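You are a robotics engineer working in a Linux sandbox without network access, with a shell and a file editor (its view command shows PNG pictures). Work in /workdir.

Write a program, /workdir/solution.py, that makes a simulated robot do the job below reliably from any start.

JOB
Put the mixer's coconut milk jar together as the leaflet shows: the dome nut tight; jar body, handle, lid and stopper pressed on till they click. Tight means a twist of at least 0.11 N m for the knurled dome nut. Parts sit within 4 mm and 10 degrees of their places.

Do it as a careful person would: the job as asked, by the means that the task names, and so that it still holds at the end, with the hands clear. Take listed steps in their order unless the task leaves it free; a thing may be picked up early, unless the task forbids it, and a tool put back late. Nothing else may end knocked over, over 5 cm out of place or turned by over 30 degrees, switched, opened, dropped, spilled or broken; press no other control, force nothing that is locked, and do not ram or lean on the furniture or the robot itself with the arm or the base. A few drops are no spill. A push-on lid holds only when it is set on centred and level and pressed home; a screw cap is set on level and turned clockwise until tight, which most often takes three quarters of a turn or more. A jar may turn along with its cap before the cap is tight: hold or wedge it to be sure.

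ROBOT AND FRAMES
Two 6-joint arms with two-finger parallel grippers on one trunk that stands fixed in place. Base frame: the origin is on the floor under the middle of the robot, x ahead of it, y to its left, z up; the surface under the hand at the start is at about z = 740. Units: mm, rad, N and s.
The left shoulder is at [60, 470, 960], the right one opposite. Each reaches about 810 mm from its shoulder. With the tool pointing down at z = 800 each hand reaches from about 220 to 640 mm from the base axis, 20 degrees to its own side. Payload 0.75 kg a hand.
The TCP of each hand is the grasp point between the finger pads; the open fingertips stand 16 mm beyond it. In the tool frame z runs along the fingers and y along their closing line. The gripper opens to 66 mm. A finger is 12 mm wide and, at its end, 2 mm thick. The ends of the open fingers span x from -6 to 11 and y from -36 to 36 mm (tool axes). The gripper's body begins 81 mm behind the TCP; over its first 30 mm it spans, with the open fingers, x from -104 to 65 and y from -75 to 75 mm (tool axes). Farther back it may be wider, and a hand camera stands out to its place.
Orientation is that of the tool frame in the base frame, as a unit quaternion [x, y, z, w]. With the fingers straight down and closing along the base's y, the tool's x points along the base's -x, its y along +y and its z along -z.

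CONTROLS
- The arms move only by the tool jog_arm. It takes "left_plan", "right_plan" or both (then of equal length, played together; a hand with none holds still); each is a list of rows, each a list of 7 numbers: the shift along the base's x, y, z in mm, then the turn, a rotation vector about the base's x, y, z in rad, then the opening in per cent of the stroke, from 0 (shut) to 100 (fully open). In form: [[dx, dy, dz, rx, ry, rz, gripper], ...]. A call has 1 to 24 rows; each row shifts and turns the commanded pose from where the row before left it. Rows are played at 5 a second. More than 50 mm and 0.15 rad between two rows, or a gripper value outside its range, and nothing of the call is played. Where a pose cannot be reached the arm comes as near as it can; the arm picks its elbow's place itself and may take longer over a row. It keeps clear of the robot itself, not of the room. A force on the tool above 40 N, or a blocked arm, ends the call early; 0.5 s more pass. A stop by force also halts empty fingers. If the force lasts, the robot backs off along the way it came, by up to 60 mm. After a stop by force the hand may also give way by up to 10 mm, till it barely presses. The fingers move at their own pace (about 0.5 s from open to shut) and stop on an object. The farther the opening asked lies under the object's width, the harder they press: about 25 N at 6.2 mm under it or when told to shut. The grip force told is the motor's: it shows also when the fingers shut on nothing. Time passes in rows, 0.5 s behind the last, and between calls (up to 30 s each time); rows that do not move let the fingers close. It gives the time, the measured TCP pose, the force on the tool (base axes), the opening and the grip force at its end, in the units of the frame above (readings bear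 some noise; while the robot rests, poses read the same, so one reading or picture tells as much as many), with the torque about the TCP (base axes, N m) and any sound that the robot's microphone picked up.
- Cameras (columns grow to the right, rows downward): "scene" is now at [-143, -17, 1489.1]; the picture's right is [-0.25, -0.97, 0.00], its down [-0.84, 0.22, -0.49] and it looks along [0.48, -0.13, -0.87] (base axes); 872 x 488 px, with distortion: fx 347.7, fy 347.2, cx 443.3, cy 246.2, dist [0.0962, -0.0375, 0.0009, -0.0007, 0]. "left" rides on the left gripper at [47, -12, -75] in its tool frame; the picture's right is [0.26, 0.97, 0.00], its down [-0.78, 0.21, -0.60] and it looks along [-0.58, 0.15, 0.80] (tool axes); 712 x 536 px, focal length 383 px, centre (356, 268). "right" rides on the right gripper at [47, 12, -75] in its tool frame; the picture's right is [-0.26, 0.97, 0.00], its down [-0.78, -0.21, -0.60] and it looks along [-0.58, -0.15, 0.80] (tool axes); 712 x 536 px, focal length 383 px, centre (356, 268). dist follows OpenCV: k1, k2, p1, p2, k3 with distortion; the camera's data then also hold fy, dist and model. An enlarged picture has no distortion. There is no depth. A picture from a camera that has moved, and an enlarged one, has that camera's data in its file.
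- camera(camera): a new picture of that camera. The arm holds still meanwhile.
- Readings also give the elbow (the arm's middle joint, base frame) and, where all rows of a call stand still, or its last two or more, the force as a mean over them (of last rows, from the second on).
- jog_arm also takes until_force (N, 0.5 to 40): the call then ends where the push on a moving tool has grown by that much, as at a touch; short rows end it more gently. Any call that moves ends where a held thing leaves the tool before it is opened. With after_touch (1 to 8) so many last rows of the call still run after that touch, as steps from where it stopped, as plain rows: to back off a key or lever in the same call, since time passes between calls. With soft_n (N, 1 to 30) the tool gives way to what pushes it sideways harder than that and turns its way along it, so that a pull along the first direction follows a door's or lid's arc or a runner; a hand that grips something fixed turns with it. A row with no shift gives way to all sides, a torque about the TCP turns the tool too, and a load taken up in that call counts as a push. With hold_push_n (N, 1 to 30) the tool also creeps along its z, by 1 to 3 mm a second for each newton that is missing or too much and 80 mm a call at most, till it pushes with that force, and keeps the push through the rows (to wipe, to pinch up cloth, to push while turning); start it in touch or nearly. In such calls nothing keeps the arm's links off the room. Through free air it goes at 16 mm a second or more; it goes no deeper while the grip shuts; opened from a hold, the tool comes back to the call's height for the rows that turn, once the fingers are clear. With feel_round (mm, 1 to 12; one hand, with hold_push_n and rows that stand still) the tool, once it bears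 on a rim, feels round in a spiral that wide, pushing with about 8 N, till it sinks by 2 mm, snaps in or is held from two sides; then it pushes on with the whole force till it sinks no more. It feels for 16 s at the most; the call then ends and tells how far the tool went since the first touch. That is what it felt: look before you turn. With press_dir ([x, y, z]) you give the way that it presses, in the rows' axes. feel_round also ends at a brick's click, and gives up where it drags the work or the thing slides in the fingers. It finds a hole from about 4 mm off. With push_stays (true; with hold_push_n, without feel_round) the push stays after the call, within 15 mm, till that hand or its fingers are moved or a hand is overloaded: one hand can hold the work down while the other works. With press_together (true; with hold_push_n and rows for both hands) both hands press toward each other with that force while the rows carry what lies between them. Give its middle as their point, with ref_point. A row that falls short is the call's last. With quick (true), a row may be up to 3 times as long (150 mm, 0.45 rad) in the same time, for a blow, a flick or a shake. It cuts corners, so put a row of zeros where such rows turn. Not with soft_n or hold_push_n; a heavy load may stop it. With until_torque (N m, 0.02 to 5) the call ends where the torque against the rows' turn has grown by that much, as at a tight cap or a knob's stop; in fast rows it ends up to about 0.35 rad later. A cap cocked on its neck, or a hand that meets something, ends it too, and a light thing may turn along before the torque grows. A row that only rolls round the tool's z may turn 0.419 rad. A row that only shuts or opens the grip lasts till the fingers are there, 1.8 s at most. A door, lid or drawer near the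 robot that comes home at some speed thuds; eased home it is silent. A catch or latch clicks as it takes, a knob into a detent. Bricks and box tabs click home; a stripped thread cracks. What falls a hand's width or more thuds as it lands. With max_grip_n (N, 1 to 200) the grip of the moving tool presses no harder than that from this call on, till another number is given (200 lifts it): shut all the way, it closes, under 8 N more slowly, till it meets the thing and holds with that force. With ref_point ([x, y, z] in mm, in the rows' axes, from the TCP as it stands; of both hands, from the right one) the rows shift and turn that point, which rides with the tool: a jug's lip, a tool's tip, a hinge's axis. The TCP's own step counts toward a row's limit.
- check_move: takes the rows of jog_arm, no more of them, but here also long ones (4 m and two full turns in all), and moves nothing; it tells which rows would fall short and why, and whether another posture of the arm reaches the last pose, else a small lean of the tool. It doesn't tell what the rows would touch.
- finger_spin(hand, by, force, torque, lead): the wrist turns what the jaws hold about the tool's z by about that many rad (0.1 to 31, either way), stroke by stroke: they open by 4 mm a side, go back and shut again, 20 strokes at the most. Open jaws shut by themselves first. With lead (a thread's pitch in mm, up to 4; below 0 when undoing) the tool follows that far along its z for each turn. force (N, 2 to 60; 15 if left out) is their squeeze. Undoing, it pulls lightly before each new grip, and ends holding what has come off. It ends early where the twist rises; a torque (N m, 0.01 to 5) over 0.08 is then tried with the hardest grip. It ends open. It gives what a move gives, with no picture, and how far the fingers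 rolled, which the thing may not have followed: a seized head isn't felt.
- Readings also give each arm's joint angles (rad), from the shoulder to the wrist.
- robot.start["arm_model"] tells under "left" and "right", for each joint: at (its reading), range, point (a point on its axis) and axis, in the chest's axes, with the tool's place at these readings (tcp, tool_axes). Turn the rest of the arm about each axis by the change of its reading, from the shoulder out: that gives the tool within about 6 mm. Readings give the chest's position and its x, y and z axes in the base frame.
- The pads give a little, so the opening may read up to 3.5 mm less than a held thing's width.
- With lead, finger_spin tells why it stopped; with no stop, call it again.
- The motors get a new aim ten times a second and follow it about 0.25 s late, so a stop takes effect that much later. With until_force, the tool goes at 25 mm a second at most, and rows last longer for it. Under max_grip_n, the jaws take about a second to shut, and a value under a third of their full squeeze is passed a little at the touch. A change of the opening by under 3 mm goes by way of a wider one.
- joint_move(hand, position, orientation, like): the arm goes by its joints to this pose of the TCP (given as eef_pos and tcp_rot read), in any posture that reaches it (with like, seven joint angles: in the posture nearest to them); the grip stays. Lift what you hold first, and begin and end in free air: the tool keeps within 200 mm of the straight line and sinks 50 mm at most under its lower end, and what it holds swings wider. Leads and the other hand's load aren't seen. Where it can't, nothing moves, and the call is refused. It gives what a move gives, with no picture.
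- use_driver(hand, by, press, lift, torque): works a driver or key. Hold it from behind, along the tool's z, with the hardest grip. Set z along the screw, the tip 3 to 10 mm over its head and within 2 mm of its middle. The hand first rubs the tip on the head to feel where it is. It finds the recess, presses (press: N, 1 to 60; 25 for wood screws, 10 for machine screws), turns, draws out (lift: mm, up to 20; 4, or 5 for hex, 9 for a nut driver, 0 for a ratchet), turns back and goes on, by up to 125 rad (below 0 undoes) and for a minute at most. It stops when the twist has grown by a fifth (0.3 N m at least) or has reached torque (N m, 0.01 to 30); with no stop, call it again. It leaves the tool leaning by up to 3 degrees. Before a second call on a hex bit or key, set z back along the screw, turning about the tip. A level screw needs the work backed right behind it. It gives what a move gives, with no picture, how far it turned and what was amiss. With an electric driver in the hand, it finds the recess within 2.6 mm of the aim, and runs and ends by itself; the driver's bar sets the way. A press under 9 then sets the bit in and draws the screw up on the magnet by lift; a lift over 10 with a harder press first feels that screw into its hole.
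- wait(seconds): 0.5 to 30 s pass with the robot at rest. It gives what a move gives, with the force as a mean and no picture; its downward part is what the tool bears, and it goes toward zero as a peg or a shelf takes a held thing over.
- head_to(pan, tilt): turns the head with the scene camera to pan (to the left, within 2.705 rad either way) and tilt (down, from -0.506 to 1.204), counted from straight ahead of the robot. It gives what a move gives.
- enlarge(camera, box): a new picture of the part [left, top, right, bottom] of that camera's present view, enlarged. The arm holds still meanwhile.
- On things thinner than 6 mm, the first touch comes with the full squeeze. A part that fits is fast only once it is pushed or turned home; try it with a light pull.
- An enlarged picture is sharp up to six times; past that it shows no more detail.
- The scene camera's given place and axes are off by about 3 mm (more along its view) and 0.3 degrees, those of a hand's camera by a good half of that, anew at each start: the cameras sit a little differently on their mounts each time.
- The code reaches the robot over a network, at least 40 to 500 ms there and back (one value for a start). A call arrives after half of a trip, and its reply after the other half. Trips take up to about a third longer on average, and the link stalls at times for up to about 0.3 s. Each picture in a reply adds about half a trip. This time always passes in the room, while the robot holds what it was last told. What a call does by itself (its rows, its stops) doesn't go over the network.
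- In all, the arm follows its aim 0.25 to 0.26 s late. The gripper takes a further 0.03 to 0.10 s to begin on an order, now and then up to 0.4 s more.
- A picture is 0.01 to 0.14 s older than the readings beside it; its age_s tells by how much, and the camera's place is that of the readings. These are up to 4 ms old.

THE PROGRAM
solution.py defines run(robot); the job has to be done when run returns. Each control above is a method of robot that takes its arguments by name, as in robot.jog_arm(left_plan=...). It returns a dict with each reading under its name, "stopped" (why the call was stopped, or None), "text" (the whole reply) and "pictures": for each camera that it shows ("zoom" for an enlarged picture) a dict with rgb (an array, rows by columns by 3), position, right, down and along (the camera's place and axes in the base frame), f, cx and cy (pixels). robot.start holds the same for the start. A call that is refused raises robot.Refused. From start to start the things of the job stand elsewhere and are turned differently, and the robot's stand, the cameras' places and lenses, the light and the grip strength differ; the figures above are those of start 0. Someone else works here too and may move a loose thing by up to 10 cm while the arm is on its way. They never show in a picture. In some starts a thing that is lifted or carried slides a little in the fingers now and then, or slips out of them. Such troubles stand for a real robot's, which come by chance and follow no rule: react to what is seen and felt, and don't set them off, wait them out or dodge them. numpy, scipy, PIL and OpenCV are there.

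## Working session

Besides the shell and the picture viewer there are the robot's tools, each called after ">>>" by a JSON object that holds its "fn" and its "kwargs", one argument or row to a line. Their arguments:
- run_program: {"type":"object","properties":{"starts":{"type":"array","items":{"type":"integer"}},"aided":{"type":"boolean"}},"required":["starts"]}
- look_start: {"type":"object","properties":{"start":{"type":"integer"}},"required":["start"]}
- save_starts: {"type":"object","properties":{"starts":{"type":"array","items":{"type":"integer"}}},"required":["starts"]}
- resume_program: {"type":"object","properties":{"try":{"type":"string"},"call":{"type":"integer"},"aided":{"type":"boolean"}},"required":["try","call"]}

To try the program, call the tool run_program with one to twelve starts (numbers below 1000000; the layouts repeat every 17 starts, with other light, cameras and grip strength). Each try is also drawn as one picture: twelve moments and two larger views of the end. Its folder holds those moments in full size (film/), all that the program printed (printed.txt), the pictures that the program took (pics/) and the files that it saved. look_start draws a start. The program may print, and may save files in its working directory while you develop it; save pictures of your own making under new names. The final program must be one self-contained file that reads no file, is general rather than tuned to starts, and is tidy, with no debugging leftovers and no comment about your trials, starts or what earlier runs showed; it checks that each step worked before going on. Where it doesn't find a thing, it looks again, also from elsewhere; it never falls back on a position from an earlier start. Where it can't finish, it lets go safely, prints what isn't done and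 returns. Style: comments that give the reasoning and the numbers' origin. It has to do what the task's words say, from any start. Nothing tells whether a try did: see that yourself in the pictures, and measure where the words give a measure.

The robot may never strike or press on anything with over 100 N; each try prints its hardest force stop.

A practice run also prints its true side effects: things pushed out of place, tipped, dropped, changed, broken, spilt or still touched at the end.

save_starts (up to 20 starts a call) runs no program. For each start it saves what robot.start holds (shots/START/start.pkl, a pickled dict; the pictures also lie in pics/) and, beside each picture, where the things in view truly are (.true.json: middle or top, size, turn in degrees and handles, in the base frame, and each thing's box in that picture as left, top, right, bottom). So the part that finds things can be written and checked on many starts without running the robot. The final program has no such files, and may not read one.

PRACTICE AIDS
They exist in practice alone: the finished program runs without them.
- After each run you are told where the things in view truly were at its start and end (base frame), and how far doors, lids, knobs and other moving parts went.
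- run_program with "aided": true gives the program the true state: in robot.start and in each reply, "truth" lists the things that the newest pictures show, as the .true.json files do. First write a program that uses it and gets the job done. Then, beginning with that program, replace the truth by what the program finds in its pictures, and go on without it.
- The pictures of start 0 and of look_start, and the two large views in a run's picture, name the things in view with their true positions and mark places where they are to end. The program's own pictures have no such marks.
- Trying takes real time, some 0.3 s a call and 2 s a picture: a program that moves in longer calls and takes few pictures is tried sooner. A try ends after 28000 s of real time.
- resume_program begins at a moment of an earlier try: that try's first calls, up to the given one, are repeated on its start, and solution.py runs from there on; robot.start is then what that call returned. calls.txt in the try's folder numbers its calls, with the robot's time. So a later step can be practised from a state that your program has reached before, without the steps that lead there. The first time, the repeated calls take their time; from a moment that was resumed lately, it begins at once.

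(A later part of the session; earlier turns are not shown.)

View /workdir/runs/002_start1/pics/000_scene.png

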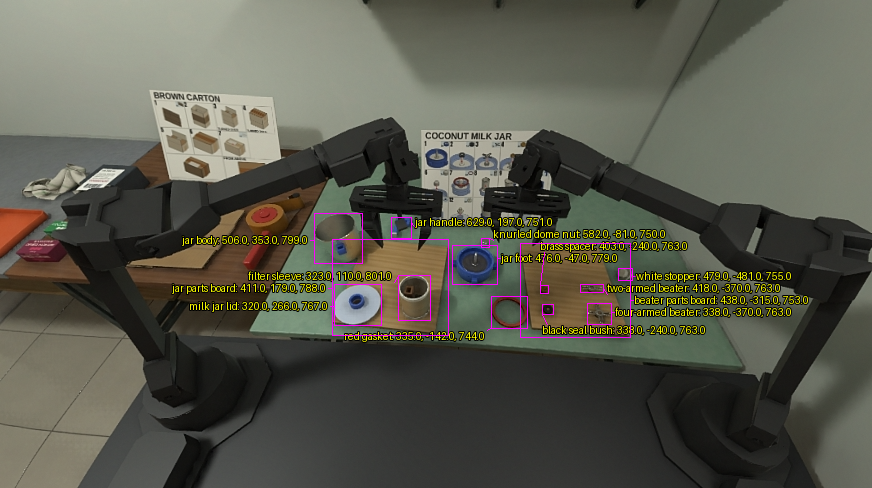

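```bash
cd /workdir; cat > survey.py <<'E'
import json,pickle,numpy as np
for s in range(17):
    T={}
    for c in ['left','right','scene']:
        for t in json.load(open(f'shots/{s}/pics/000_{c}.true.json'))['things']: T[t['name']]=t
    d=pickle.load(open(f'shots/{s}/start.pkl','rb'))
    print('---',s,d['left_eef_pos'],d['right_eef_pos'],d['head pan, tilt'],d['chest position'], d['pictures']['scene']['f'], d['pictures']['left']['f'])
    for n,t in sorted(T.items()): print('  %-20s'%n,t['centre'],t['size'],t['yaw'],t['tilt'],t['foot_top_z'])
E
python3 survey.py; python3 -c "
from PIL import Image
import numpy as np
for k in range(3):
    M=Image.new('RGB',(872*2,488*3))
    for i in range(6):
        s=k*6+i
        if s>16: break
        M.paste(Image.open(f'shots/{s}/pics/000_scene.png'),((i%2)*872,(i//2)*488))
    M.save(f'pics/m{k}.png')
"
```

```text
--- 0 [279.5, 76.3, 1049.5] [325.9, -135.9, 1046.1] [-0.258, 1.054] [0.0, 0.1, 959.9] 347.7 382.6
  beater parts board   [433.0, -318.0, 753.0] [240.0, 300.0, 27.0] -86.0 0 [740.0, 767.0]
  black seal bush      [328.0, -251.0, 763.0] [25.0, 25.0, 9.0] -86.0 0 [759.0, 768.0]
  brass spacer         [393.0, -246.0, 763.0] [19.0, 19.0, 8.0] -86.0 0 [759.0, 767.0]
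  filter sleeve        [534.0, 298.0, 801.0] [75.0, 75.0, 98.0] 103.0 0 [752.0, 850.0]
  four-armed beater    [338.0, -380.0, 763.0] [59.0, 59.0, 8.0] -86.0 0 [759.0, 767.0]
  jar body             [520.0, 153.0, 804.0] [137.0, 116.0, 105.0] -97.0 0 [752.0, 857.0]
  jar foot             [456.0, -72.0, 779.0] [132.0, 132.0, 78.0] -103.0 0 [740.0, 818.0]
  jar handle           [355.0, -30.0, 755.0] [52.0, 23.0, 86.0] -164.0 59 [710.0, 799.0]
  jar parts board      [458.0, 217.0, 788.0] [270.0, 300.0, 96.0] -97.0 0 [740.0, 836.0]
  knurled dome nut     [282.0, -247.0, 762.0] [25.0, 25.0, 20.0] -24.0 0 [752.0, 772.0]
  milk jar lid         [392.0, 292.0, 767.0] [122.0, 122.0, 30.0] -97.0 0 [752.0, 782.0]
  red gasket           [503.0, -367.0, 756.0] [93.0, 93.0, 8.0] -108.0 0 [752.0, 760.0]
  two-armed beater     [417.0, -375.0, 763.0] [59.0, 19.0, 8.0] -86.0 0 [759.0, 767.0]
  white stopper        [474.0, -250.0, 768.0] [38.0, 38.0, 32.0] -171.0 0 [752.0, 784.0]
--- 1 [269.3, 106.3, 1072.3] [333.2, -115.4, 1040.2] [0.073, 0.833] [0.1, -0.1, 960.2] 320.4 382.6
  beater parts board   [438.0, -315.0, 753.0] [240.0, 300.0, 27.0] -90.0 0 [740.0, 767.0]
  black seal bush      [338.0, -240.0, 763.0] [25.0, 25.0, 9.0] -90.0 0 [759.0, 768.0]
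  brass spacer         [403.0, -240.0, 763.0] [19.0, 19.0, 8.0] -90.0 0 [759.0, 767.0]
  filter sleeve        [323.0, 110.0, 801.0] [75.0, 75.0, 98.0] -59.0 0 [752.0, 850.0]
  four-armed beater    [338.0, -370.0, 763.0] [59.0, 59.0, 8.0] -90.0 0 [759.0, 767.0]
  jar body             [506.0, 353.0, 799.0] [137.0, 116.0, 105.0] -157.0 8 [735.0, 862.0]
  jar foot             [476.0, -47.0, 779.0] [132.0, 132.0, 78.0] -91.0 0 [740.0, 818.0]
  jar handle           [629.0, 197.0, 751.0] [52.0, 23.0, 86.0] 90.0 90 [739.0, 763.0]
  jar parts board      [411.0, 179.0, 788.0] [270.0, 300.0, 96.0] -93.0 0 [740.0, 836.0]
  knurled dome nut     [582.0, -81.0, 750.0] [25.0, 25.0, 20.0] 82.0 0 [740.0, 760.0]
  milk jar lid         [320.0, 266.0, 767.0] [122.0, 122.0, 30.0] 178.0 0 [752.0, 782.0]
  red gasket           [335.0, -142.0, 744.0] [93.0, 93.0, 8.0] 79.0 0 [740.0, 748.0]
  two-armed beater     [418.0, -370.0, 763.0] [59.0, 19.0, 8.0] -90.0 0 [759.0, 767.0]
  white stopper        [479.0, -481.0, 755.0] [38.0, 38.0, 32.0] 144.0 119 [725.0, 786.0]
--- 2 [319.0, 154.2, 1053.3] [426.8, -250.6, 992.3] [0.195, 0.916] [0.0, 0.1, 959.8] 312.2 382.6
  beater parts board   [412.0, -335.0, 753.0] [240.0, 300.0, 27.0] -88.0 0 [740.0, 767.0]
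  black seal bush      [309.0, -264.0, 763.0] [25.0, 25.0, 9.0] -88.0 0 [759.0, 768.0]
  brass spacer         [374.0, -262.0, 763.0] [19.0, 19.0, 8.0] -88.0 0 [759.0, 767.0]
  filter sleeve        [501.0, 348.0, 795.0] [75.0, 75.0, 98.0] 135.0 12 [737.0, 854.0]
  four-armed beater    [314.0, -394.0, 763.0] [59.0, 59.0, 8.0] -88.0 0 [759.0, 767.0]
  jar body             [555.0, 109.0, 804.0] [137.0, 116.0, 105.0] 116.0 0 [752.0, 857.0]
  jar foot             [361.0, -80.0, 779.0] [132.0, 132.0, 78.0] -106.0 0 [740.0, 818.0]
  jar handle           [487.0, -2.0, 755.0] [52.0, 23.0, 86.0] -22.0 59 [710.0, 799.0]
  jar parts board      [438.0, 180.0, 788.0] [270.0, 300.0, 96.0] -90.0 0 [740.0, 836.0]
  knurled dome nut     [470.0, -154.0, 752.0] [25.0, 25.0, 20.0] -4.0 86 [735.0, 769.0]
  milk jar lid         [361.0, 208.0, 767.0] [122.0, 122.0, 30.0] 98.0 0 [752.0, 782.0]
  red gasket           [536.0, -416.0, 756.0] [93.0, 93.0, 8.0] 146.0 0 [752.0, 760.0]
  two-armed beater     [393.0, -391.0, 763.0] [59.0, 19.0, 8.0] -88.0 0 [759.0, 767.0]
  white stopper        [624.0, -102.0, 756.0] [38.0, 38.0, 32.0] 77.0 0 [740.0, 772.0]
--- 3 [343.7, 78.0, 961.5] [321.2, -147.5, 1064.2] [-0.297, 0.99] [-0.1, -0.1, 959.8] 322.3 382.6
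  beater parts board   [500.0, -341.0, 753.0] [240.0, 300.0, 27.0] -95.0 0 [740.0, 767.0]
  black seal bush      [407.0, -257.0, 763.0] [25.0, 25.0, 9.0] -95.0 0 [759.0, 768.0]
  brass spacer         [472.0, -263.0, 763.0] [19.0, 19.0, 8.0] -95.0 0 [759.0, 767.0]
  filter sleeve        [627.0, 240.0, 801.0] [75.0, 75.0, 98.0] -24.0 0 [752.0, 850.0]
  four-armed beater    [395.0, -386.0, 763.0] [59.0, 59.0, 8.0] -95.0 0 [759.0, 767.0]
  jar body             [608.0, 77.0, 804.0] [137.0, 116.0, 105.0] 155.0 0 [752.0, 857.0]
  jar foot             [423.0, -125.0, 779.0] [132.0, 132.0, 78.0] 1.0 0 [740.0, 818.0]
  jar handle           [386.0, 9.0, 763.0] [52.0, 23.0, 86.0] 100.0 90 [751.0, 774.0]
  jar parts board      [501.0, 144.0, 788.0] [270.0, 300.0, 96.0] -88.0 0 [740.0, 836.0]
  knurled dome nut     [547.0, -449.0, 762.0] [25.0, 25.0, 20.0] -49.0 0 [752.0, 772.0]
  milk jar lid         [469.0, 264.0, 767.0] [122.0, 122.0, 30.0] -97.0 0 [752.0, 782.0]
  red gasket           [646.0, -438.0, 754.0] [93.0, 93.0, 8.0] 23.0 13 [736.0, 773.0]
  two-armed beater     [474.0, -394.0, 763.0] [59.0, 19.0, 8.0] -95.0 0 [759.0, 767.0]
  white stopper        [635.0, -64.0, 756.0] [38.0, 38.0, 32.0] -132.0 0 [740.0, 772.0]
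--- 4 [280.8, 71.1, 1066.8] [380.5, -279.8, 1008.0] [-0.042, 0.667] [-0.1, -0.1, 960.1] 328.2 382.6
  beater parts board   [477.0, -372.0, 753.0] [240.0, 300.0, 27.0] -86.0 0 [740.0, 767.0]
  black seal bush      [372.0, -305.0, 763.0] [25.0, 25.0, 9.0] -86.0 0 [759.0, 768.0]
  brass spacer         [436.0, -300.0, 763.0] [19.0, 19.0, 8.0] -86.0 0 [759.0, 767.0]
  filter sleeve        [613.0, 218.0, 801.0] [75.0, 75.0, 98.0] -54.0 0 [752.0, 850.0]
  four-armed beater    [381.0, -434.0, 763.0] [59.0, 59.0, 8.0] -86.0 0 [759.0, 767.0]
  jar body             [591.0, 64.0, 804.0] [137.0, 116.0, 105.0] -111.0 0 [752.0, 857.0]
  jar foot             [443.0, -120.0, 779.0] [132.0, 132.0, 78.0] 85.0 0 [740.0, 818.0]
  jar handle           [554.0, -177.0, 755.0] [52.0, 23.0, 86.0] 86.0 59 [710.0, 799.0]
  jar parts board      [470.0, 134.0, 788.0] [270.0, 300.0, 96.0] -88.0 0 [740.0, 836.0]
  knurled dome nut     [657.0, -339.0, 750.0] [25.0, 25.0, 20.0] 83.0 0 [740.0, 760.0]
  milk jar lid         [458.0, 245.0, 767.0] [122.0, 122.0, 30.0] 82.0 0 [752.0, 782.0]
  red gasket           [636.0, -477.0, 752.0] [93.0, 93.0, 8.0] 12.0 9 [737.0, 766.0]
  two-armed beater     [461.0, -429.0, 763.0] [59.0, 19.0, 8.0] -86.0 0 [759.0, 767.0]
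  white stopper        [656.0, -86.0, 756.0] [38.0, 38.0, 32.0] -83.0 0 [740.0, 772.0]
--- 5 [344.4, 77.3, 1030.2] [348.8, -230.3, 1067.1] [-0.201, 1.002] [-0.1, -0.0, 960.2] 319.6 382.6
  beater parts board   [458.0, -330.0, 753.0] [240.0, 300.0, 27.0] -86.0 0 [740.0, 767.0]
  black seal bush      [353.0, -262.0, 763.0] [25.0, 25.0, 9.0] -86.0 0 [759.0, 768.0]
  brass spacer         [418.0, -258.0, 763.0] [19.0, 19.0, 8.0] -86.0 0 [759.0, 767.0]
  filter sleeve        [611.0, 223.0, 789.0] [75.0, 75.0, 98.0] 161.0 0 [740.0, 838.0]
  four-armed beater    [362.0, -392.0, 763.0] [59.0, 59.0, 8.0] -86.0 0 [759.0, 767.0]
  jar body             [489.0, 119.0, 804.0] [137.0, 116.0, 105.0] -91.0 0 [752.0, 857.0]
  jar foot             [421.0, -101.0, 779.0] [132.0, 132.0, 78.0] 180.0 0 [740.0, 818.0]
  jar handle           [576.0, 51.0, 762.0] [52.0, 23.0, 86.0] -56.0 48 [714.0, 810.0]
  jar parts board      [420.0, 176.0, 788.0] [270.0, 300.0, 96.0] -91.0 0 [740.0, 836.0]
  knurled dome nut     [312.0, -159.0, 750.0] [25.0, 25.0, 20.0] -25.0 0 [740.0, 760.0]
  milk jar lid         [364.0, 340.0, 763.0] [122.0, 122.0, 30.0] -79.0 9 [737.0, 789.0]
  red gasket           [527.0, -346.0, 756.0] [93.0, 93.0, 8.0] -50.0 0 [752.0, 760.0]
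  two-armed beater     [442.0, -386.0, 763.0] [59.0, 19.0, 8.0] -86.0 0 [759.0, 767.0]
  white stopper        [617.0, -175.0, 756.0] [38.0, 38.0, 32.0] -172.0 0 [740.0, 772.0]
--- 6 [352.1, 4.4, 959.4] [366.9, -424.9, 1082.6] [-0.106, 0.857] [-0.1, 0.2, 959.8] 355.4 382.6
  beater parts board   [407.0, -505.0, 753.0] [240.0, 300.0, 27.0] -69.0 0 [740.0, 767.0]
  black seal bush      [287.0, -470.0, 763.0] [25.0, 25.0, 9.0] -69.0 0 [759.0, 768.0]
  brass spacer         [347.0, -447.0, 763.0] [19.0, 19.0, 8.0] -69.0 0 [759.0, 767.0]
  filter sleeve        [529.0, 167.0, 796.0] [75.0, 75.0, 98.0] -14.0 13 [736.0, 855.0]
  four-armed beater    [333.0, -592.0, 763.0] [59.0, 59.0, 8.0] -69.0 0 [759.0, 767.0]
  jar body             [492.0, -29.0, 804.0] [137.0, 116.0, 105.0] -77.0 0 [752.0, 857.0]
  jar foot             [354.0, -227.0, 779.0] [132.0, 132.0, 78.0] -70.0 0 [740.0, 818.0]
  jar handle           [334.0, -24.0, 763.0] [52.0, 23.0, 86.0] -31.0 90 [751.0, 775.0]
  jar parts board      [371.0, 44.0, 788.0] [270.0, 300.0, 96.0] -93.0 0 [740.0, 836.0]
  knurled dome nut     [575.0, -277.0, 750.0] [25.0, 25.0, 20.0] -139.0 0 [740.0, 760.0]
  milk jar lid         [369.0, 162.0, 767.0] [122.0, 122.0, 30.0] 61.0 0 [752.0, 782.0]
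  red gasket           [536.0, -578.0, 756.0] [93.0, 93.0, 8.0] -13.0 0 [752.0, 760.0]
  two-armed beater     [408.0, -563.0, 763.0] [59.0, 19.0, 8.0] -69.0 0 [759.0, 767.0]
  white stopper        [555.0, -341.0, 755.0] [38.0, 38.0, 32.0] 105.0 119 [728.0, 783.0]
--- 7 [344.6, 79.7, 1015.7] [400.2, -203.9, 1000.1] [0.03, 0.892] [-0.2, -0.0, 960.0] 336.2 382.6
  beater parts board   [388.0, -365.0, 753.0] [240.0, 300.0, 27.0] -90.0 0 [740.0, 767.0]
  black seal bush      [288.0, -290.0, 763.0] [25.0, 25.0, 9.0] -90.0 0 [759.0, 768.0]
  brass spacer         [353.0, -290.0, 763.0] [19.0, 19.0, 8.0] -90.0 0 [759.0, 767.0]
  filter sleeve        [529.0, 289.0, 795.0] [75.0, 75.0, 98.0] 100.0 11 [737.0, 853.0]
  four-armed beater    [288.0, -420.0, 763.0] [59.0, 59.0, 8.0] -90.0 0 [759.0, 767.0]
  jar body             [463.0, 40.0, 804.0] [137.0, 116.0, 105.0] -111.0 0 [752.0, 857.0]
  jar foot             [469.0, -154.0, 779.0] [132.0, 132.0, 78.0] -78.0 0 [740.0, 818.0]
  jar handle           [351.0, 28.0, 763.0] [52.0, 23.0, 86.0] -174.0 90 [751.0, 775.0]
  jar leaflet          [701.0, -112.0, 873.0] [420.0, 193.0, 265.0] -92.0 0 [740.0, 1005.0]
  jar parts board      [380.0, 128.0, 788.0] [270.0, 300.0, 96.0] -88.0 0 [740.0, 836.0]
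  knurled dome nut     [573.0, -474.0, 750.0] [25.0, 25.0, 20.0] 150.0 180 [740.0, 760.0]
  milk jar lid         [385.0, 242.0, 767.0] [122.0, 122.0, 30.0] -76.0 0 [752.0, 782.0]
  red gasket           [492.0, -373.0, 756.0] [93.0, 93.0, 8.0] -175.0 0 [752.0, 760.0]
  two-armed beater     [368.0, -420.0, 763.0] [59.0, 19.0, 8.0] -90.0 0 [759.0, 767.0]
  white stopper        [570.0, -263.0, 756.0] [38.0, 38.0, 32.0] 157.0 0 [740.0, 772.0]
--- 8 [397.9, 124.7, 961.2] [314.5, -161.8, 1069.5] [-0.346, 1.103] [0.1, -0.2, 960.0] 318.5 382.6
  beater parts board   [423.0, -339.0, 753.0] [240.0, 300.0, 27.0] -89.0 0 [740.0, 767.0]
  black seal bush      [321.0, -266.0, 763.0] [25.0, 25.0, 9.0] -89.0 0 [759.0, 768.0]
  brass spacer         [386.0, -265.0, 763.0] [19.0, 19.0, 8.0] -89.0 0 [759.0, 767.0]
  filter sleeve        [590.0, 282.0, 796.0] [75.0, 75.0, 98.0] -92.0 14 [736.0, 857.0]
  four-armed beater    [324.0, -396.0, 763.0] [59.0, 59.0, 8.0] -89.0 0 [759.0, 767.0]
  jar body             [563.0, 150.0, 804.0] [137.0, 116.0, 105.0] -16.0 0 [752.0, 857.0]
  jar foot             [372.0, -122.0, 779.0] [132.0, 132.0, 78.0] 171.0 0 [740.0, 818.0]
  jar handle           [575.0, -65.0, 751.0] [52.0, 23.0, 86.0] -76.0 90 [739.0, 763.0]
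  jar leaflet          [778.0, -64.0, 873.0] [420.0, 193.0, 265.0] -92.0 0 [740.0, 1005.0]
  jar parts board      [443.0, 155.0, 788.0] [270.0, 300.0, 96.0] -93.0 0 [740.0, 836.0]
  knurled dome nut     [550.0, -171.0, 750.0] [25.0, 25.0, 20.0] -98.0 0 [740.0, 760.0]
  milk jar lid         [371.0, 224.0, 767.0] [122.0, 122.0, 30.0] -93.0 0 [752.0, 782.0]
  red gasket           [564.0, -288.0, 756.0] [93.0, 93.0, 8.0] 166.0 0 [752.0, 760.0]
  two-armed beater     [404.0, -395.0, 763.0] [59.0, 19.0, 8.0] -89.0 0 [759.0, 767.0]
  white stopper        [363.0, -489.0, 756.0] [38.0, 38.0, 32.0] 54.0 0 [740.0, 772.0]
--- 9 [369.6, 194.1, 994.2] [341.0, -89.4, 1023.6] [-0.169, 0.908] [-0.1, -0.0, 960.1] 399.7 382.6
  beater parts board   [411.0, -304.0, 753.0] [240.0, 300.0, 27.0] -80.0 0 [740.0, 767.0]
  black seal bush      [300.0, -247.0, 763.0] [25.0, 25.0, 9.0] -80.0 0 [759.0, 768.0]
  brass spacer         [364.0, -236.0, 763.0] [19.0, 19.0, 8.0] -80.0 0 [759.0, 767.0]
  filter sleeve        [522.0, 273.0, 801.0] [75.0, 75.0, 98.0] -27.0 0 [752.0, 850.0]
  four-armed beater    [322.0, -375.0, 763.0] [59.0, 59.0, 8.0] -80.0 0 [759.0, 767.0]
  jar body             [475.0, 86.0, 804.0] [137.0, 116.0, 105.0] 3.0 0 [752.0, 857.0]
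  jar foot             [438.0, -65.0, 779.0] [132.0, 132.0, 78.0] -90.0 0 [740.0, 818.0]
  jar handle           [341.0, 212.0, 763.0] [52.0, 23.0, 86.0] -176.0 90 [751.0, 775.0]
  jar leaflet          [735.0, -77.0, 873.0] [420.0, 193.0, 265.0] -97.0 0 [740.0, 1005.0]
  jar parts board      [420.0, 165.0, 788.0] [270.0, 300.0, 96.0] -93.0 0 [740.0, 836.0]
  knurled dome nut     [537.0, -207.0, 762.0] [25.0, 25.0, 20.0] 15.0 0 [752.0, 772.0]
  milk jar lid         [344.0, 331.0, 763.0] [122.0, 122.0, 30.0] -168.0 9 [736.0, 790.0]
  red gasket           [409.0, -450.0, 752.0] [93.0, 93.0, 8.0] 10.0 10 [740.0, 764.0]
  two-armed beater     [401.0, -362.0, 763.0] [59.0, 19.0, 8.0] -80.0 0 [759.0, 767.0]
  white stopper        [316.0, -185.0, 757.0] [38.0, 38.0, 32.0] 19.0 5 [739.0, 775.0]
--- 10 [348.4, 53.7, 961.1] [395.8, -245.1, 1030.2] [-0.25, 1.031] [0.0, -0.0, 959.9] 309.7 382.6
  beater parts board   [498.0, -502.0, 753.0] [240.0, 300.0, 27.0] -83.0 0 [740.0, 767.0]
  black seal bush      [389.0, -440.0, 763.0] [25.0, 25.0, 9.0] -83.0 0 [759.0, 768.0]
  brass spacer         [454.0, -432.0, 763.0] [19.0, 19.0, 8.0] -83.0 0 [759.0, 767.0]
  filter sleeve        [600.0, 201.0, 795.0] [75.0, 75.0, 98.0] 43.0 12 [737.0, 854.0]
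  four-armed beater    [405.0, -569.0, 763.0] [59.0, 59.0, 8.0] -83.0 0 [759.0, 767.0]
  jar body             [556.0, 1.0, 804.0] [137.0, 116.0, 105.0] 176.0 0 [752.0, 857.0]
  jar foot             [590.0, -200.0, 779.0] [132.0, 132.0, 78.0] 80.0 0 [740.0, 818.0]
  jar handle           [367.0, -2.0, 763.0] [52.0, 23.0, 86.0] -172.0 90 [751.0, 775.0]
  jar parts board      [474.0, 37.0, 788.0] [270.0, 300.0, 96.0] -90.0 0 [740.0, 836.0]
  knurled dome nut     [464.0, -152.0, 750.0] [25.0, 25.0, 20.0] 147.0 0 [740.0, 760.0]
  milk jar lid         [429.0, 184.0, 765.0] [122.0, 122.0, 30.0] 34.0 11 [734.0, 796.0]
  red gasket           [631.0, -399.0, 754.0] [93.0, 93.0, 8.0] 103.0 13 [738.0, 771.0]
  two-armed beater     [485.0, -559.0, 763.0] [59.0, 19.0, 8.0] -83.0 0 [759.0, 767.0]
  white stopper        [375.0, -301.0, 756.0] [38.0, 38.0, 32.0] 156.0 0 [740.0, 772.0]
--- 11 [265.7, 116.5, 1062.3] [319.1, -150.8, 1008.0] [0.058, 0.981] [-0.1, -0.0, 960.0] 313.9 382.6
  beater parts board   [433.0, -359.0, 753.0] [240.0, 300.0, 27.0] -80.0 0 [740.0, 767.0]
  black seal bush      [321.0, -303.0, 763.0] [25.0, 25.0, 9.0] -80.0 0 [759.0, 768.0]
  brass spacer         [385.0, -292.0, 763.0] [19.0, 19.0, 8.0] -80.0 0 [759.0, 767.0]
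  filter sleeve        [491.0, 340.0, 796.0] [75.0, 75.0, 98.0] -60.0 14 [736.0, 856.0]
  four-armed beater    [344.0, -431.0, 763.0] [59.0, 59.0, 8.0] -80.0 0 [759.0, 767.0]
  jar body             [569.0, 179.0, 804.0] [137.0, 116.0, 105.0] -172.0 0 [752.0, 857.0]
  jar foot             [468.0, -75.0, 779.0] [132.0, 132.0, 78.0] -90.0 0 [740.0, 818.0]
  jar handle           [425.0, 7.0, 753.0] [52.0, 23.0, 86.0] 118.0 84 [731.0, 776.0]
  jar parts board      [438.0, 180.0, 788.0] [270.0, 300.0, 96.0] -90.0 0 [740.0, 836.0]
  knurled dome nut     [364.0, -102.0, 750.0] [25.0, 25.0, 20.0] 147.0 0 [740.0, 760.0]
  milk jar lid         [353.0, 333.0, 764.0] [122.0, 122.0, 30.0] -103.0 10 [736.0, 792.0]
  red gasket           [572.0, -362.0, 756.0] [93.0, 93.0, 8.0] 117.0 0 [752.0, 760.0]
  two-armed beater     [423.0, -417.0, 763.0] [59.0, 19.0, 8.0] -80.0 0 [759.0, 767.0]
  white stopper        [608.0, -242.0, 755.0] [38.0, 38.0, 32.0] -46.0 119 [725.0, 786.0]
--- 12 [264.4, 118.8, 1075.1] [327.8, -130.4, 982.1] [-0.01, 0.925] [-0.1, -0.1, 960.2] 354.4 382.6
  beater parts board   [451.0, -409.0, 753.0] [240.0, 300.0, 27.0] -92.0 0 [740.0, 767.0]
  black seal bush      [354.0, -330.0, 763.0] [25.0, 25.0, 9.0] -92.0 0 [759.0, 768.0]
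  brass spacer         [419.0, -332.0, 763.0] [19.0, 19.0, 8.0] -92.0 0 [759.0, 767.0]
  filter sleeve        [608.0, 250.0, 797.0] [75.0, 75.0, 98.0] 176.0 15 [739.0, 855.0]
  four-armed beater    [349.0, -460.0, 763.0] [59.0, 59.0, 8.0] -92.0 0 [759.0, 767.0]
  jar body             [555.0, 81.0, 804.0] [137.0, 116.0, 105.0] 20.0 0 [752.0, 857.0]
  jar foot             [479.0, -115.0, 779.0] [132.0, 132.0, 78.0] -93.0 0 [740.0, 818.0]
  jar handle           [310.0, 167.0, 763.0] [52.0, 23.0, 86.0] 14.0 90 [751.0, 775.0]
  jar parts board      [439.0, 157.0, 788.0] [270.0, 300.0, 96.0] -88.0 0 [740.0, 836.0]
  knurled dome nut     [349.0, -214.0, 750.0] [25.0, 25.0, 20.0] -84.0 0 [740.0, 760.0]
  milk jar lid         [462.0, 335.0, 762.0] [122.0, 122.0, 30.0] 77.0 7 [737.0, 786.0]
  red gasket           [481.0, -561.0, 751.0] [93.0, 93.0, 8.0] -90.0 9 [740.0, 763.0]
  two-armed beater     [429.0, -463.0, 763.0] [59.0, 19.0, 8.0] -92.0 0 [759.0, 767.0]
  white stopper        [611.0, -70.0, 756.0] [38.0, 38.0, 32.0] 99.0 0 [740.0, 772.0]
--- 13 [285.5, 46.1, 1035.7] [382.3, -270.1, 1071.0] [0.03, 0.766] [-0.1, 0.1, 960.1] 318.5 382.6
  beater parts board   [389.0, -371.0, 753.0] [240.0, 300.0, 27.0] -90.0 0 [740.0, 767.0]
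  black seal bush      [289.0, -296.0, 763.0] [25.0, 25.0, 9.0] -90.0 0 [759.0, 768.0]
  brass spacer         [354.0, -296.0, 763.0] [19.0, 19.0, 8.0] -90.0 0 [759.0, 767.0]
  filter sleeve        [507.0, 303.0, 796.0] [75.0, 75.0, 98.0] -161.0 13 [738.0, 853.0]
  four-armed beater    [289.0, -426.0, 763.0] [59.0, 59.0, 8.0] -90.0 0 [759.0, 767.0]
  jar body             [504.0, 79.0, 804.0] [137.0, 116.0, 105.0] 97.0 0 [752.0, 857.0]
  jar foot             [374.0, -139.0, 779.0] [132.0, 132.0, 78.0] -144.0 0 [740.0, 818.0]
  jar handle           [306.0, -1.0, 795.0] [52.0, 23.0, 86.0] -31.0 0 [752.0, 838.0]
  jar parts board      [417.0, 132.0, 788.0] [270.0, 300.0, 96.0] -86.0 0 [740.0, 836.0]
  knurled dome nut     [571.0, -340.0, 750.0] [25.0, 25.0, 20.0] -27.0 0 [740.0, 760.0]
  milk jar lid         [345.0, 268.0, 766.0] [122.0, 122.0, 30.0] 122.0 13 [733.0, 799.0]
  red gasket           [450.0, -319.0, 756.0] [93.0, 93.0, 8.0] -53.0 0 [752.0, 760.0]
  two-armed beater     [369.0, -426.0, 763.0] [59.0, 19.0, 8.0] -90.0 0 [759.0, 767.0]
  white stopper        [517.0, -196.0, 756.0] [38.0, 38.0, 32.0] -90.0 0 [740.0, 772.0]
--- 14 [348.7, 49.5, 960.6] [341.5, -240.9, 1052.9] [-0.15, 0.778] [-0.0, 0.1, 960.0] 321.1 382.6
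  beater parts board   [388.0, -415.0, 753.0] [240.0, 300.0, 27.0] -90.0 0 [740.0, 767.0]
  black seal bush      [288.0, -340.0, 763.0] [25.0, 25.0, 9.0] -90.0 0 [759.0, 768.0]
  brass spacer         [353.0, -340.0, 763.0] [19.0, 19.0, 8.0] -90.0 0 [759.0, 767.0]
  filter sleeve        [474.0, 260.0, 789.0] [75.0, 75.0, 98.0] -120.0 0 [740.0, 838.0]
  four-armed beater    [288.0, -470.0, 763.0] [59.0, 59.0, 8.0] -90.0 0 [759.0, 767.0]
  jar body             [492.0, 14.0, 804.0] [137.0, 116.0, 105.0] 162.0 0 [752.0, 857.0]
  jar foot             [465.0, -181.0, 779.0] [132.0, 132.0, 78.0] -10.0 0 [740.0, 818.0]
  jar handle           [279.0, -187.0, 755.0] [52.0, 23.0, 86.0] 131.0 59 [710.0, 799.0]
  jar leaflet          [716.0, -239.0, 873.0] [420.0, 193.0, 265.0] -85.0 0 [740.0, 1005.0]
  jar parts board      [365.0, 84.0, 788.0] [270.0, 300.0, 96.0] -89.0 0 [740.0, 836.0]
  knurled dome nut     [502.0, -448.0, 762.0] [25.0, 25.0, 20.0] 6.0 0 [752.0, 772.0]
  milk jar lid         [324.0, 223.0, 766.0] [122.0, 122.0, 30.0] -167.0 13 [735.0, 797.0]
  red gasket           [489.0, -542.0, 754.0] [93.0, 93.0, 8.0] -39.0 13 [736.0, 773.0]
  two-armed beater     [368.0, -470.0, 763.0] [59.0, 19.0, 8.0] -90.0 0 [759.0, 767.0]
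  white stopper        [415.0, -435.0, 768.0] [38.0, 38.0, 32.0] -95.0 0 [752.0, 784.0]
--- 15 [274.3, 93.3, 1084.0] [372.5, -188.0, 1016.9] [-0.185, 0.759] [0.1, 0.0, 960.2] 365.2 382.6
  beater parts board   [469.0, -352.0, 753.0] [240.0, 300.0, 27.0] -92.0 0 [740.0, 767.0]
  black seal bush      [372.0, -274.0, 763.0] [25.0, 25.0, 9.0] -92.0 0 [759.0, 768.0]
  brass spacer         [437.0, -276.0, 763.0] [19.0, 19.0, 8.0] -92.0 0 [759.0, 767.0]
  filter sleeve        [635.0, 301.0, 795.0] [75.0, 75.0, 98.0] -180.0 10 [738.0, 852.0]
  four-armed beater    [368.0, -403.0, 763.0] [59.0, 59.0, 8.0] -92.0 0 [759.0, 767.0]
  jar body             [625.0, 134.0, 804.0] [137.0, 116.0, 105.0] 76.0 0 [752.0, 857.0]
  jar foot             [540.0, -114.0, 779.0] [132.0, 132.0, 78.0] -120.0 0 [740.0, 818.0]
  jar handle           [422.0, -3.0, 762.0] [52.0, 23.0, 86.0] -146.0 48 [714.0, 810.0]
  jar parts board      [489.0, 132.0, 788.0] [270.0, 300.0, 96.0] -88.0 0 [740.0, 836.0]
  knurled dome nut     [563.0, -252.0, 762.0] [25.0, 25.0, 20.0] -175.0 0 [752.0, 772.0]
  milk jar lid         [445.0, 261.0, 767.0] [122.0, 122.0, 30.0] -121.0 0 [752.0, 782.0]
  red gasket           [576.0, -498.0, 752.0] [93.0, 93.0, 8.0] -127.0 10 [737.0, 768.0]
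  two-armed beater     [447.0, -406.0, 763.0] [59.0, 19.0, 8.0] -92.0 0 [759.0, 767.0]
  white stopper        [399.0, -92.0, 756.0] [38.0, 38.0, 32.0] -75.0 0 [740.0, 772.0]
--- 16 [276.7, 84.7, 1077.0] [365.4, -201.9, 1002.9] [-0.058, 0.745] [-0.2, -0.0, 960.0] 312.5 382.6
  beater parts board   [473.0, -422.0, 753.0] [240.0, 300.0, 27.0] -88.0 0 [740.0, 767.0]
  black seal bush      [371.0, -349.0, 763.0] [25.0, 25.0, 9.0] -88.0 0 [759.0, 768.0]
  brass spacer         [436.0, -348.0, 763.0] [19.0, 19.0, 8.0] -88.0 0 [759.0, 767.0]
  filter sleeve        [491.0, 217.0, 801.0] [75.0, 75.0, 98.0] -160.0 0 [752.0, 850.0]
  four-armed beater    [374.0, -479.0, 763.0] [59.0, 59.0, 8.0] -88.0 0 [759.0, 767.0]
  jar body             [515.0, 41.0, 804.0] [137.0, 116.0, 105.0] -84.0 0 [752.0, 857.0]
  jar foot             [528.0, -188.0, 779.0] [132.0, 132.0, 78.0] -94.0 0 [740.0, 818.0]
  jar handle           [324.0, 124.0, 763.0] [52.0, 23.0, 86.0] -127.0 90 [751.0, 775.0]
  jar leaflet          [782.0, -217.0, 873.0] [420.0, 193.0, 265.0] -102.0 0 [740.0, 1005.0]
  jar parts board      [440.0, 89.0, 788.0] [270.0, 300.0, 96.0] -84.0 0 [740.0, 836.0]
  knurled dome nut     [344.0, -137.0, 750.0] [25.0, 25.0, 20.0] -127.0 0 [740.0, 760.0]
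  milk jar lid         [347.0, 247.0, 762.0] [122.0, 122.0, 30.0] 117.0 8 [736.0, 789.0]
  red gasket           [394.0, -269.0, 751.0] [93.0, 93.0, 8.0] -88.0 8 [740.0, 762.0]
  two-armed beater     [454.0, -477.0, 763.0] [59.0, 19.0, 8.0] -88.0 0 [759.0, 767.0]
  white stopper        [569.0, -562.0, 756.0] [38.0, 38.0, 32.0] -59.0 0 [740.0, 772.0]
```

View /workdir/pics/m0.png

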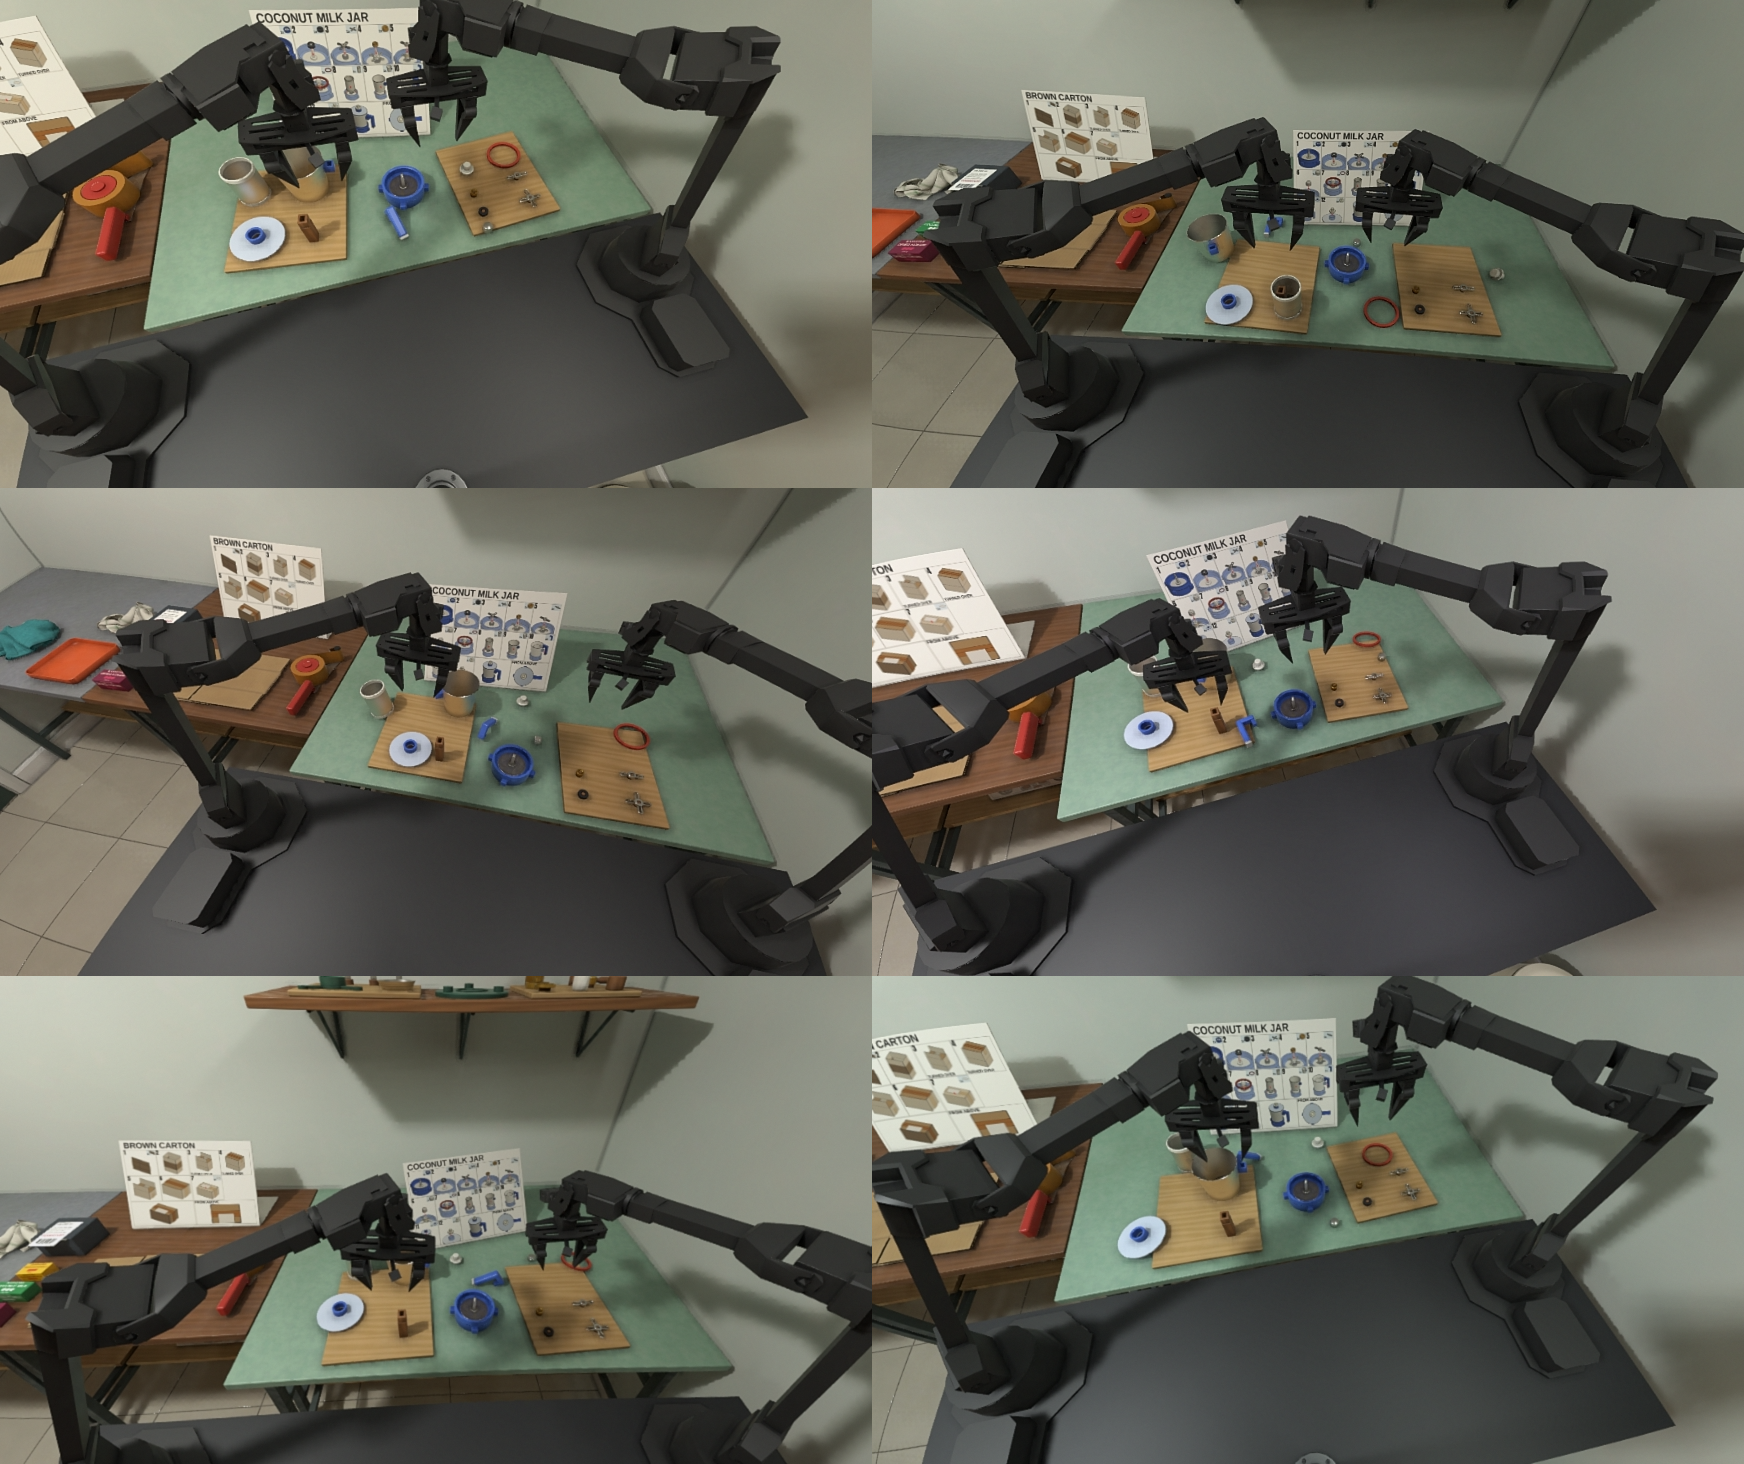

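```bash
cd /workdir; cat > solution.py <<'E'
import numpy as np, pickle, cv2
def proj(p,X):
    d=np.array(X,float)-p['position']; x=d@p['right']/(d@p['along']); y=d@p['down']/(d@p['along'])
    if 'dist' in p:
        k=p['dist']; r2=x*x+y*y; s=1+k[0]*r2+k[1]*r2*r2; x*=s;y*=s
    return p['f']*x+p['cx'],p['f']*y+p['cy']
def run(robot):
    s=robot.start
    print(s.keys()); print(s['truth'])
    T={t['name']:t for t in s['truth']['things']} if isinstance(s['truth'],dict) else {t['name']:t for t in s['truth']}
    n=10
    r=robot.jog_arm(left_plan=[[-2,35,0,0,0,0,100]]*n,right_plan=[[-6,-40,0,0,0,0,100]]*n)
    print(r['text']); print(r.keys(), r['pictures'].keys())
    r=robot.head_to(pan=0,tilt=0.85); print(r['text'])
    p=r['pictures']['scene']
    u,v=proj(p,[750,-60,880])
    r=robot.enlarge(camera='scene',box=[int(u-85),int(v-60),int(u+85),int(v+60)]); print(r['text']); print({k:v for k,v in r['pictures']['zoom'].items() if k!='rgb'}, r['pictures']['zoom']['rgb'].shape)
    for du in(-35,35):
      for dv in(-25,25):
        r=robot.enlarge(camera='scene',box=[int(u+du-45),int(v+dv-30),int(u+du+45),int(v+dv+30)])
    for n,t in T.items():
        if 'board' in n: continue
        u,v=proj(p,t['centre'])
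        r=robot.enlarge(camera='scene',box=[int(u-60),int(v-40),int(u+60),int(v+40)])
        print(n)
E
```

```text
(no output)
```

>>> {"fn": "run_program", "kwargs": {
  "starts": [0],
  "aided": true
}}

```text
start 0: the program crashed; ended at 4 s after 2 calls; force stops 0; side effects: none; picture: runs/003_start0/film.png
truly, at the start (base frame, mm): jar foot middle [456.0, -72.0, 779.0], turned -103.0 degrees; black seal bush middle [328.0, -251.0, 763.0], turned -86.0 degrees; four-armed beater middle [338.0, -380.0, 763.0], turned -86.0 degrees; brass spacer middle [393.0, -246.0, 763.0], turned -86.0 degrees; two-armed beater middle [417.0, -375.0, 763.0], turned -86.0 degrees; red gasket middle [503.0, -367.0, 756.0], turned -108.0 degrees; filter sleeve middle [534.0, 298.0, 801.0], turned 103.0 degrees; knurled dome nut middle [282.0, -247.0, 762.0], turned -24.0 degrees; jar body middle [520.0, 153.0, 804.0], turned -97.0 degrees; jar handle middle [355.0, -30.0, 755.0], turned -164.0 degrees; milk jar lid middle [392.0, 292.0, 767.0], turned -97.0 degrees; white stopper middle [474.0, -250.0, 768.0], turned -171.0 degrees; beater parts board middle [433.0, -318.0, 753.0], turned -86.0 degrees; jar parts board middle [458.0, 217.0, 788.0], turned -97.0 degrees
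truly, at the end (base frame, mm): jar foot middle [456.0, -72.0, 779.0], turned -103.0 degrees; black seal bush middle [328.0, -251.0, 763.0], turned -86.0 degrees; four-armed beater middle [338.0, -380.0, 763.0], turned -86.0 degrees; brass spacer middle [393.0, -246.0, 763.0], turned -86.0 degrees; two-armed beater middle [417.0, -375.0, 763.0], turned -86.0 degrees; red gasket middle [503.0, -367.0, 756.0], turned -108.0 degrees; filter sleeve middle [534.0, 298.0, 801.0], turned 103.0 degrees; knurled dome nut middle [282.0, -247.0, 762.0], turned -24.0 degrees; jar body middle [520.0, 153.0, 804.0], turned -97.0 degrees; jar handle middle [355.0, -30.0, 755.0], turned -164.0 degrees; milk jar lid middle [392.0, 292.0, 767.0], turned -97.0 degrees; white stopper middle [474.0, -250.0, 768.0], turned -171.0 degrees; beater parts board middle [433.0, -318.0, 753.0], turned -86.0 degrees; jar parts board middle [458.0, 217.0, 788.0], turned -97.0 degrees
]
left_tcp_rot: [0.0, 1.0, 0.001, -0.003]
left_contact_force: [4.5, -1.7, 2.1]
left_wrist_torque: [0.04, -0.08, 0.08]
left_grip_width: 66.1
left_gripper_force: 0.1
left_joint angles: [0.223, -0.504, 0.0, 2.058, 0.0, 1.597, 0.222]
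left_elbow: [-28.9, 489.1, 1249.4]
right_eef_pos: [266.1, -533.4, 1052.1]
right_tcp_rot: [-0.002, 1.0, 0.002, -0.006]
right_contact_force: [-0.7, 0.7, -0.6]
right_wrist_torque: [0.08, 0.05, -0.08]
right_grip_width: 66.2
right_gripper_force: 0.1
right_joint angles: [-0.297, -0.466, 0.0, 2.046, -0.002, 1.576, -0.302]
right_elbow: [-17.3, -448.2, 1254.0]
left joints allow a turn about the tool's z of: [3.142, -2.793]
right joints allow a turn about the tool's z of: [3.316, -2.618]
chest position: [0.0, 0.1, 959.9]
chest axes: [[1.0, 0.0, 0.0], [0.0, 1.0, 0.0], [0.0, 0.0, 1.0]]
head pan, tilt: [-0.258, 1.054]
dict_keys(['stopped', 'text', 'clock', 'left_eef_pos', 'left_tcp_rot', 'left_contact_force', 'left_wrist_torque', 'left_grip_width', 'left_gripper_force', 'left_joint angles', 'left_elbow', 'right_eef_pos', 'right_tcp_rot', 'right_contact_force', 'right_wrist_torque', 'right_grip_width', 'right_gripper_force', 'right_joint angles', 'right_elbow', "left joints allow a turn about the tool's z of", "right joints allow a turn about the tool's z of", 'chest position', 'chest axes', 'head pan, tilt', 'truth', 'pictures']) dict_keys([])
clock: 4.0
left_eef_pos: [260.1, 425.1, 1056.7]
left_tcp_rot: [0.002, 1.0, 0.001, -0.004]
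left_contact_force: [4.3, -2.5, 2.3]
left_wrist_torque: [0.01, -0.15, 0.08]
left_grip_width: 66.1
left_gripper_force: 0.0
left_joint angles: [0.22, -0.504, 0.0, 2.059, 0.0, 1.597, 0.216]
left_elbow: [-32.4, 490.6, 1252.4]
right_eef_pos: [266.1, -534.1, 1052.5]
right_tcp_rot: [-0.004, 1.0, 0.002, -0.006]
right_contact_force: [-0.7, 2.8, 0.2]
right_wrist_torque: [0.04, 0.09, -0.06]
right_grip_width: 66.2
right_gripper_force: 0.0
right_joint angles: [-0.3, -0.466, 0.0, 2.046, -0.002, 1.576, -0.309]
right_elbow: [-17.3, -448.2, 1254.0]
chest position: [0.0, 0.1, 959.9]
chest axes: [[1.0, 0.0, 0.0], [0.0, 1.0, 0.0], [0.0, 0.0, 1.0]]
head pan, tilt: [0.0, 0.852]
Traceback (most recent call last):
  File "solution.py", line 15, in run
    p=r['pictures']['scene']
      ~~~~~~~~~~~~~^^^^^^^^^
KeyError: 'scene'
```

```bash
cd /workdir; sed -i "s/    p=r\['pictures'\]\['scene'\]/    p=robot.camera(camera='scene')['pictures']['scene']/" solution.py; head -c 3000 runs/003_start0/printed.txt; ls -R runs/003_start0; cat runs/003_start0/calls.txt
```

```text
dict_keys(['stopped', 'text', 'clock', 'left_eef_pos', 'left_tcp_rot', 'left_contact_force', 'left_wrist_torque', 'left_grip_width', 'left_gripper_force', 'left_joint angles', 'left_elbow', 'right_eef_pos', 'right_tcp_rot', 'right_contact_force', 'right_wrist_torque', 'right_grip_width', 'right_gripper_force', 'right_joint angles', 'right_elbow', 'chest position', 'chest axes', 'head pan, tilt', 'truth', 'pictures', 'arm_model'])
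[{'name': 'jar foot', 'centre': [456.0, -72.0, 779.0], 'size': [132.0, 132.0, 78.0], 'yaw': -103.0, 'tilt': 0, 'foot_top_z': [740.0, 818.0]}, {'name': 'black seal bush', 'centre': [328.0, -251.0, 763.0], 'size': [25.0, 25.0, 9.0], 'yaw': -86.0, 'tilt': 0, 'foot_top_z': [759.0, 768.0]}, {'name': 'four-armed beater', 'centre': [338.0, -380.0, 763.0], 'size': [59.0, 59.0, 8.0], 'yaw': -86.0, 'tilt': 0, 'foot_top_z': [759.0, 767.0]}, {'name': 'brass spacer', 'centre': [393.0, -246.0, 763.0], 'size': [19.0, 19.0, 8.0], 'yaw': -86.0, 'tilt': 0, 'foot_top_z': [759.0, 767.0]}, {'name': 'two-armed beater', 'centre': [417.0, -375.0, 763.0], 'size': [59.0, 19.0, 8.0], 'yaw': -86.0, 'tilt': 0, 'foot_top_z': [759.0, 767.0]}, {'name': 'red gasket', 'centre': [503.0, -367.0, 756.0], 'size': [93.0, 93.0, 8.0], 'yaw': -108.0, 'tilt': 0, 'foot_top_z': [752.0, 760.0]}, {'name': 'filter sleeve', 'centre': [534.0, 298.0, 801.0], 'size': [75.0, 75.0, 98.0], 'yaw': 103.0, 'tilt': 0, 'foot_top_z': [752.0, 850.0]}, {'name': 'knurled dome nut', 'centre': [282.0, -247.0, 762.0], 'size': [25.0, 25.0, 20.0], 'yaw': -24.0, 'tilt': 0, 'foot_top_z': [752.0, 772.0]}, {'name': 'jar body', 'centre': [520.0, 153.0, 804.0], 'size': [137.0, 116.0, 105.0], 'yaw': -97.0, 'tilt': 0, 'foot_top_z': [752.0, 857.0]}, {'name': 'jar handle', 'centre': [355.0, -30.0, 755.0], 'size': [52.0, 23.0, 86.0], 'yaw': -164.0, 'tilt': 59, 'foot_top_z': [710.0, 799.0]}, {'name': 'milk jar lid', 'centre': [392.0, 292.0, 767.0], 'size': [122.0, 122.0, 30.0], 'yaw': -97.0, 'tilt': 0, 'foot_top_z': [752.0, 782.0]}, {'name': 'white stopper', 'centre': [474.0, -250.0, 768.0], 'size': [38.0, 38.0, 32.0], 'yaw': -171.0, 'tilt': 0, 'foot_top_z': [752.0, 784.0]}, {'name': 'beater parts board', 'centre': [433.0, -318.0, 753.0], 'size': [240.0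, 300.0, 27.0], 'yaw': -86.0, 'tilt': 0, 'foot_top_z': [740.0, 767.0]}, {'name': 'jar parts board', 'centre': [458.0, 217.0, 788.0], 'size': [270.0, 300.0, 96.0], 'yaw': -97.0, 'tilt': 0, 'foot_top_z': [740.0, 836.0]}]
clock: 2.7
left_eef_pos: [260.3, 424.7, 1057.0]
left_tcp_rot: [0.0, 1.0, 0.001, -0.003]
left_contact_force: [4.5, -1.7, 2.1]
left_wrist_torque: [0.04, -0.08, 0.08]
left_grip_width: 66.1
left_gripper_force: 0.1
left_joint angles: [0.223, -0.504, 0.0, 2.058, 0.0, 1.597, 0.222]
left_elbow: [-28.9, 489.1, 1249.4]
right_eef_pos: [266.1, -533.4, 1052.1]
right_tcp_rot: [-0.002, 1.0, 0.002, -0.006]
right_contact_force: [-0.7, 0.7, -0.6]
right_wrist_torque: [0.08, 0.05, -0.08]
right_grip_width: 66.2
right_gripper_force: 0.1
right_joint angles: [-runs/003_start0:
calls.txt
film
film.png
pics
printed.txt
solution.py

runs/003_start0/film:
00_0s.png
01_0s.png
02_0s.png
03_0s.png
04_0s.png
05_0s.png
06_4s.png
07_4s.png
08_4s.png
09_4s.png
10_4s.png
11_4s.png

runs/003_start0/pics:
000_left.json
000_left.png
000_right.json
000_right.png
000_scene.json
000_scene.png
1 2.7 s jog_arm
2 4.0 s head_to
```

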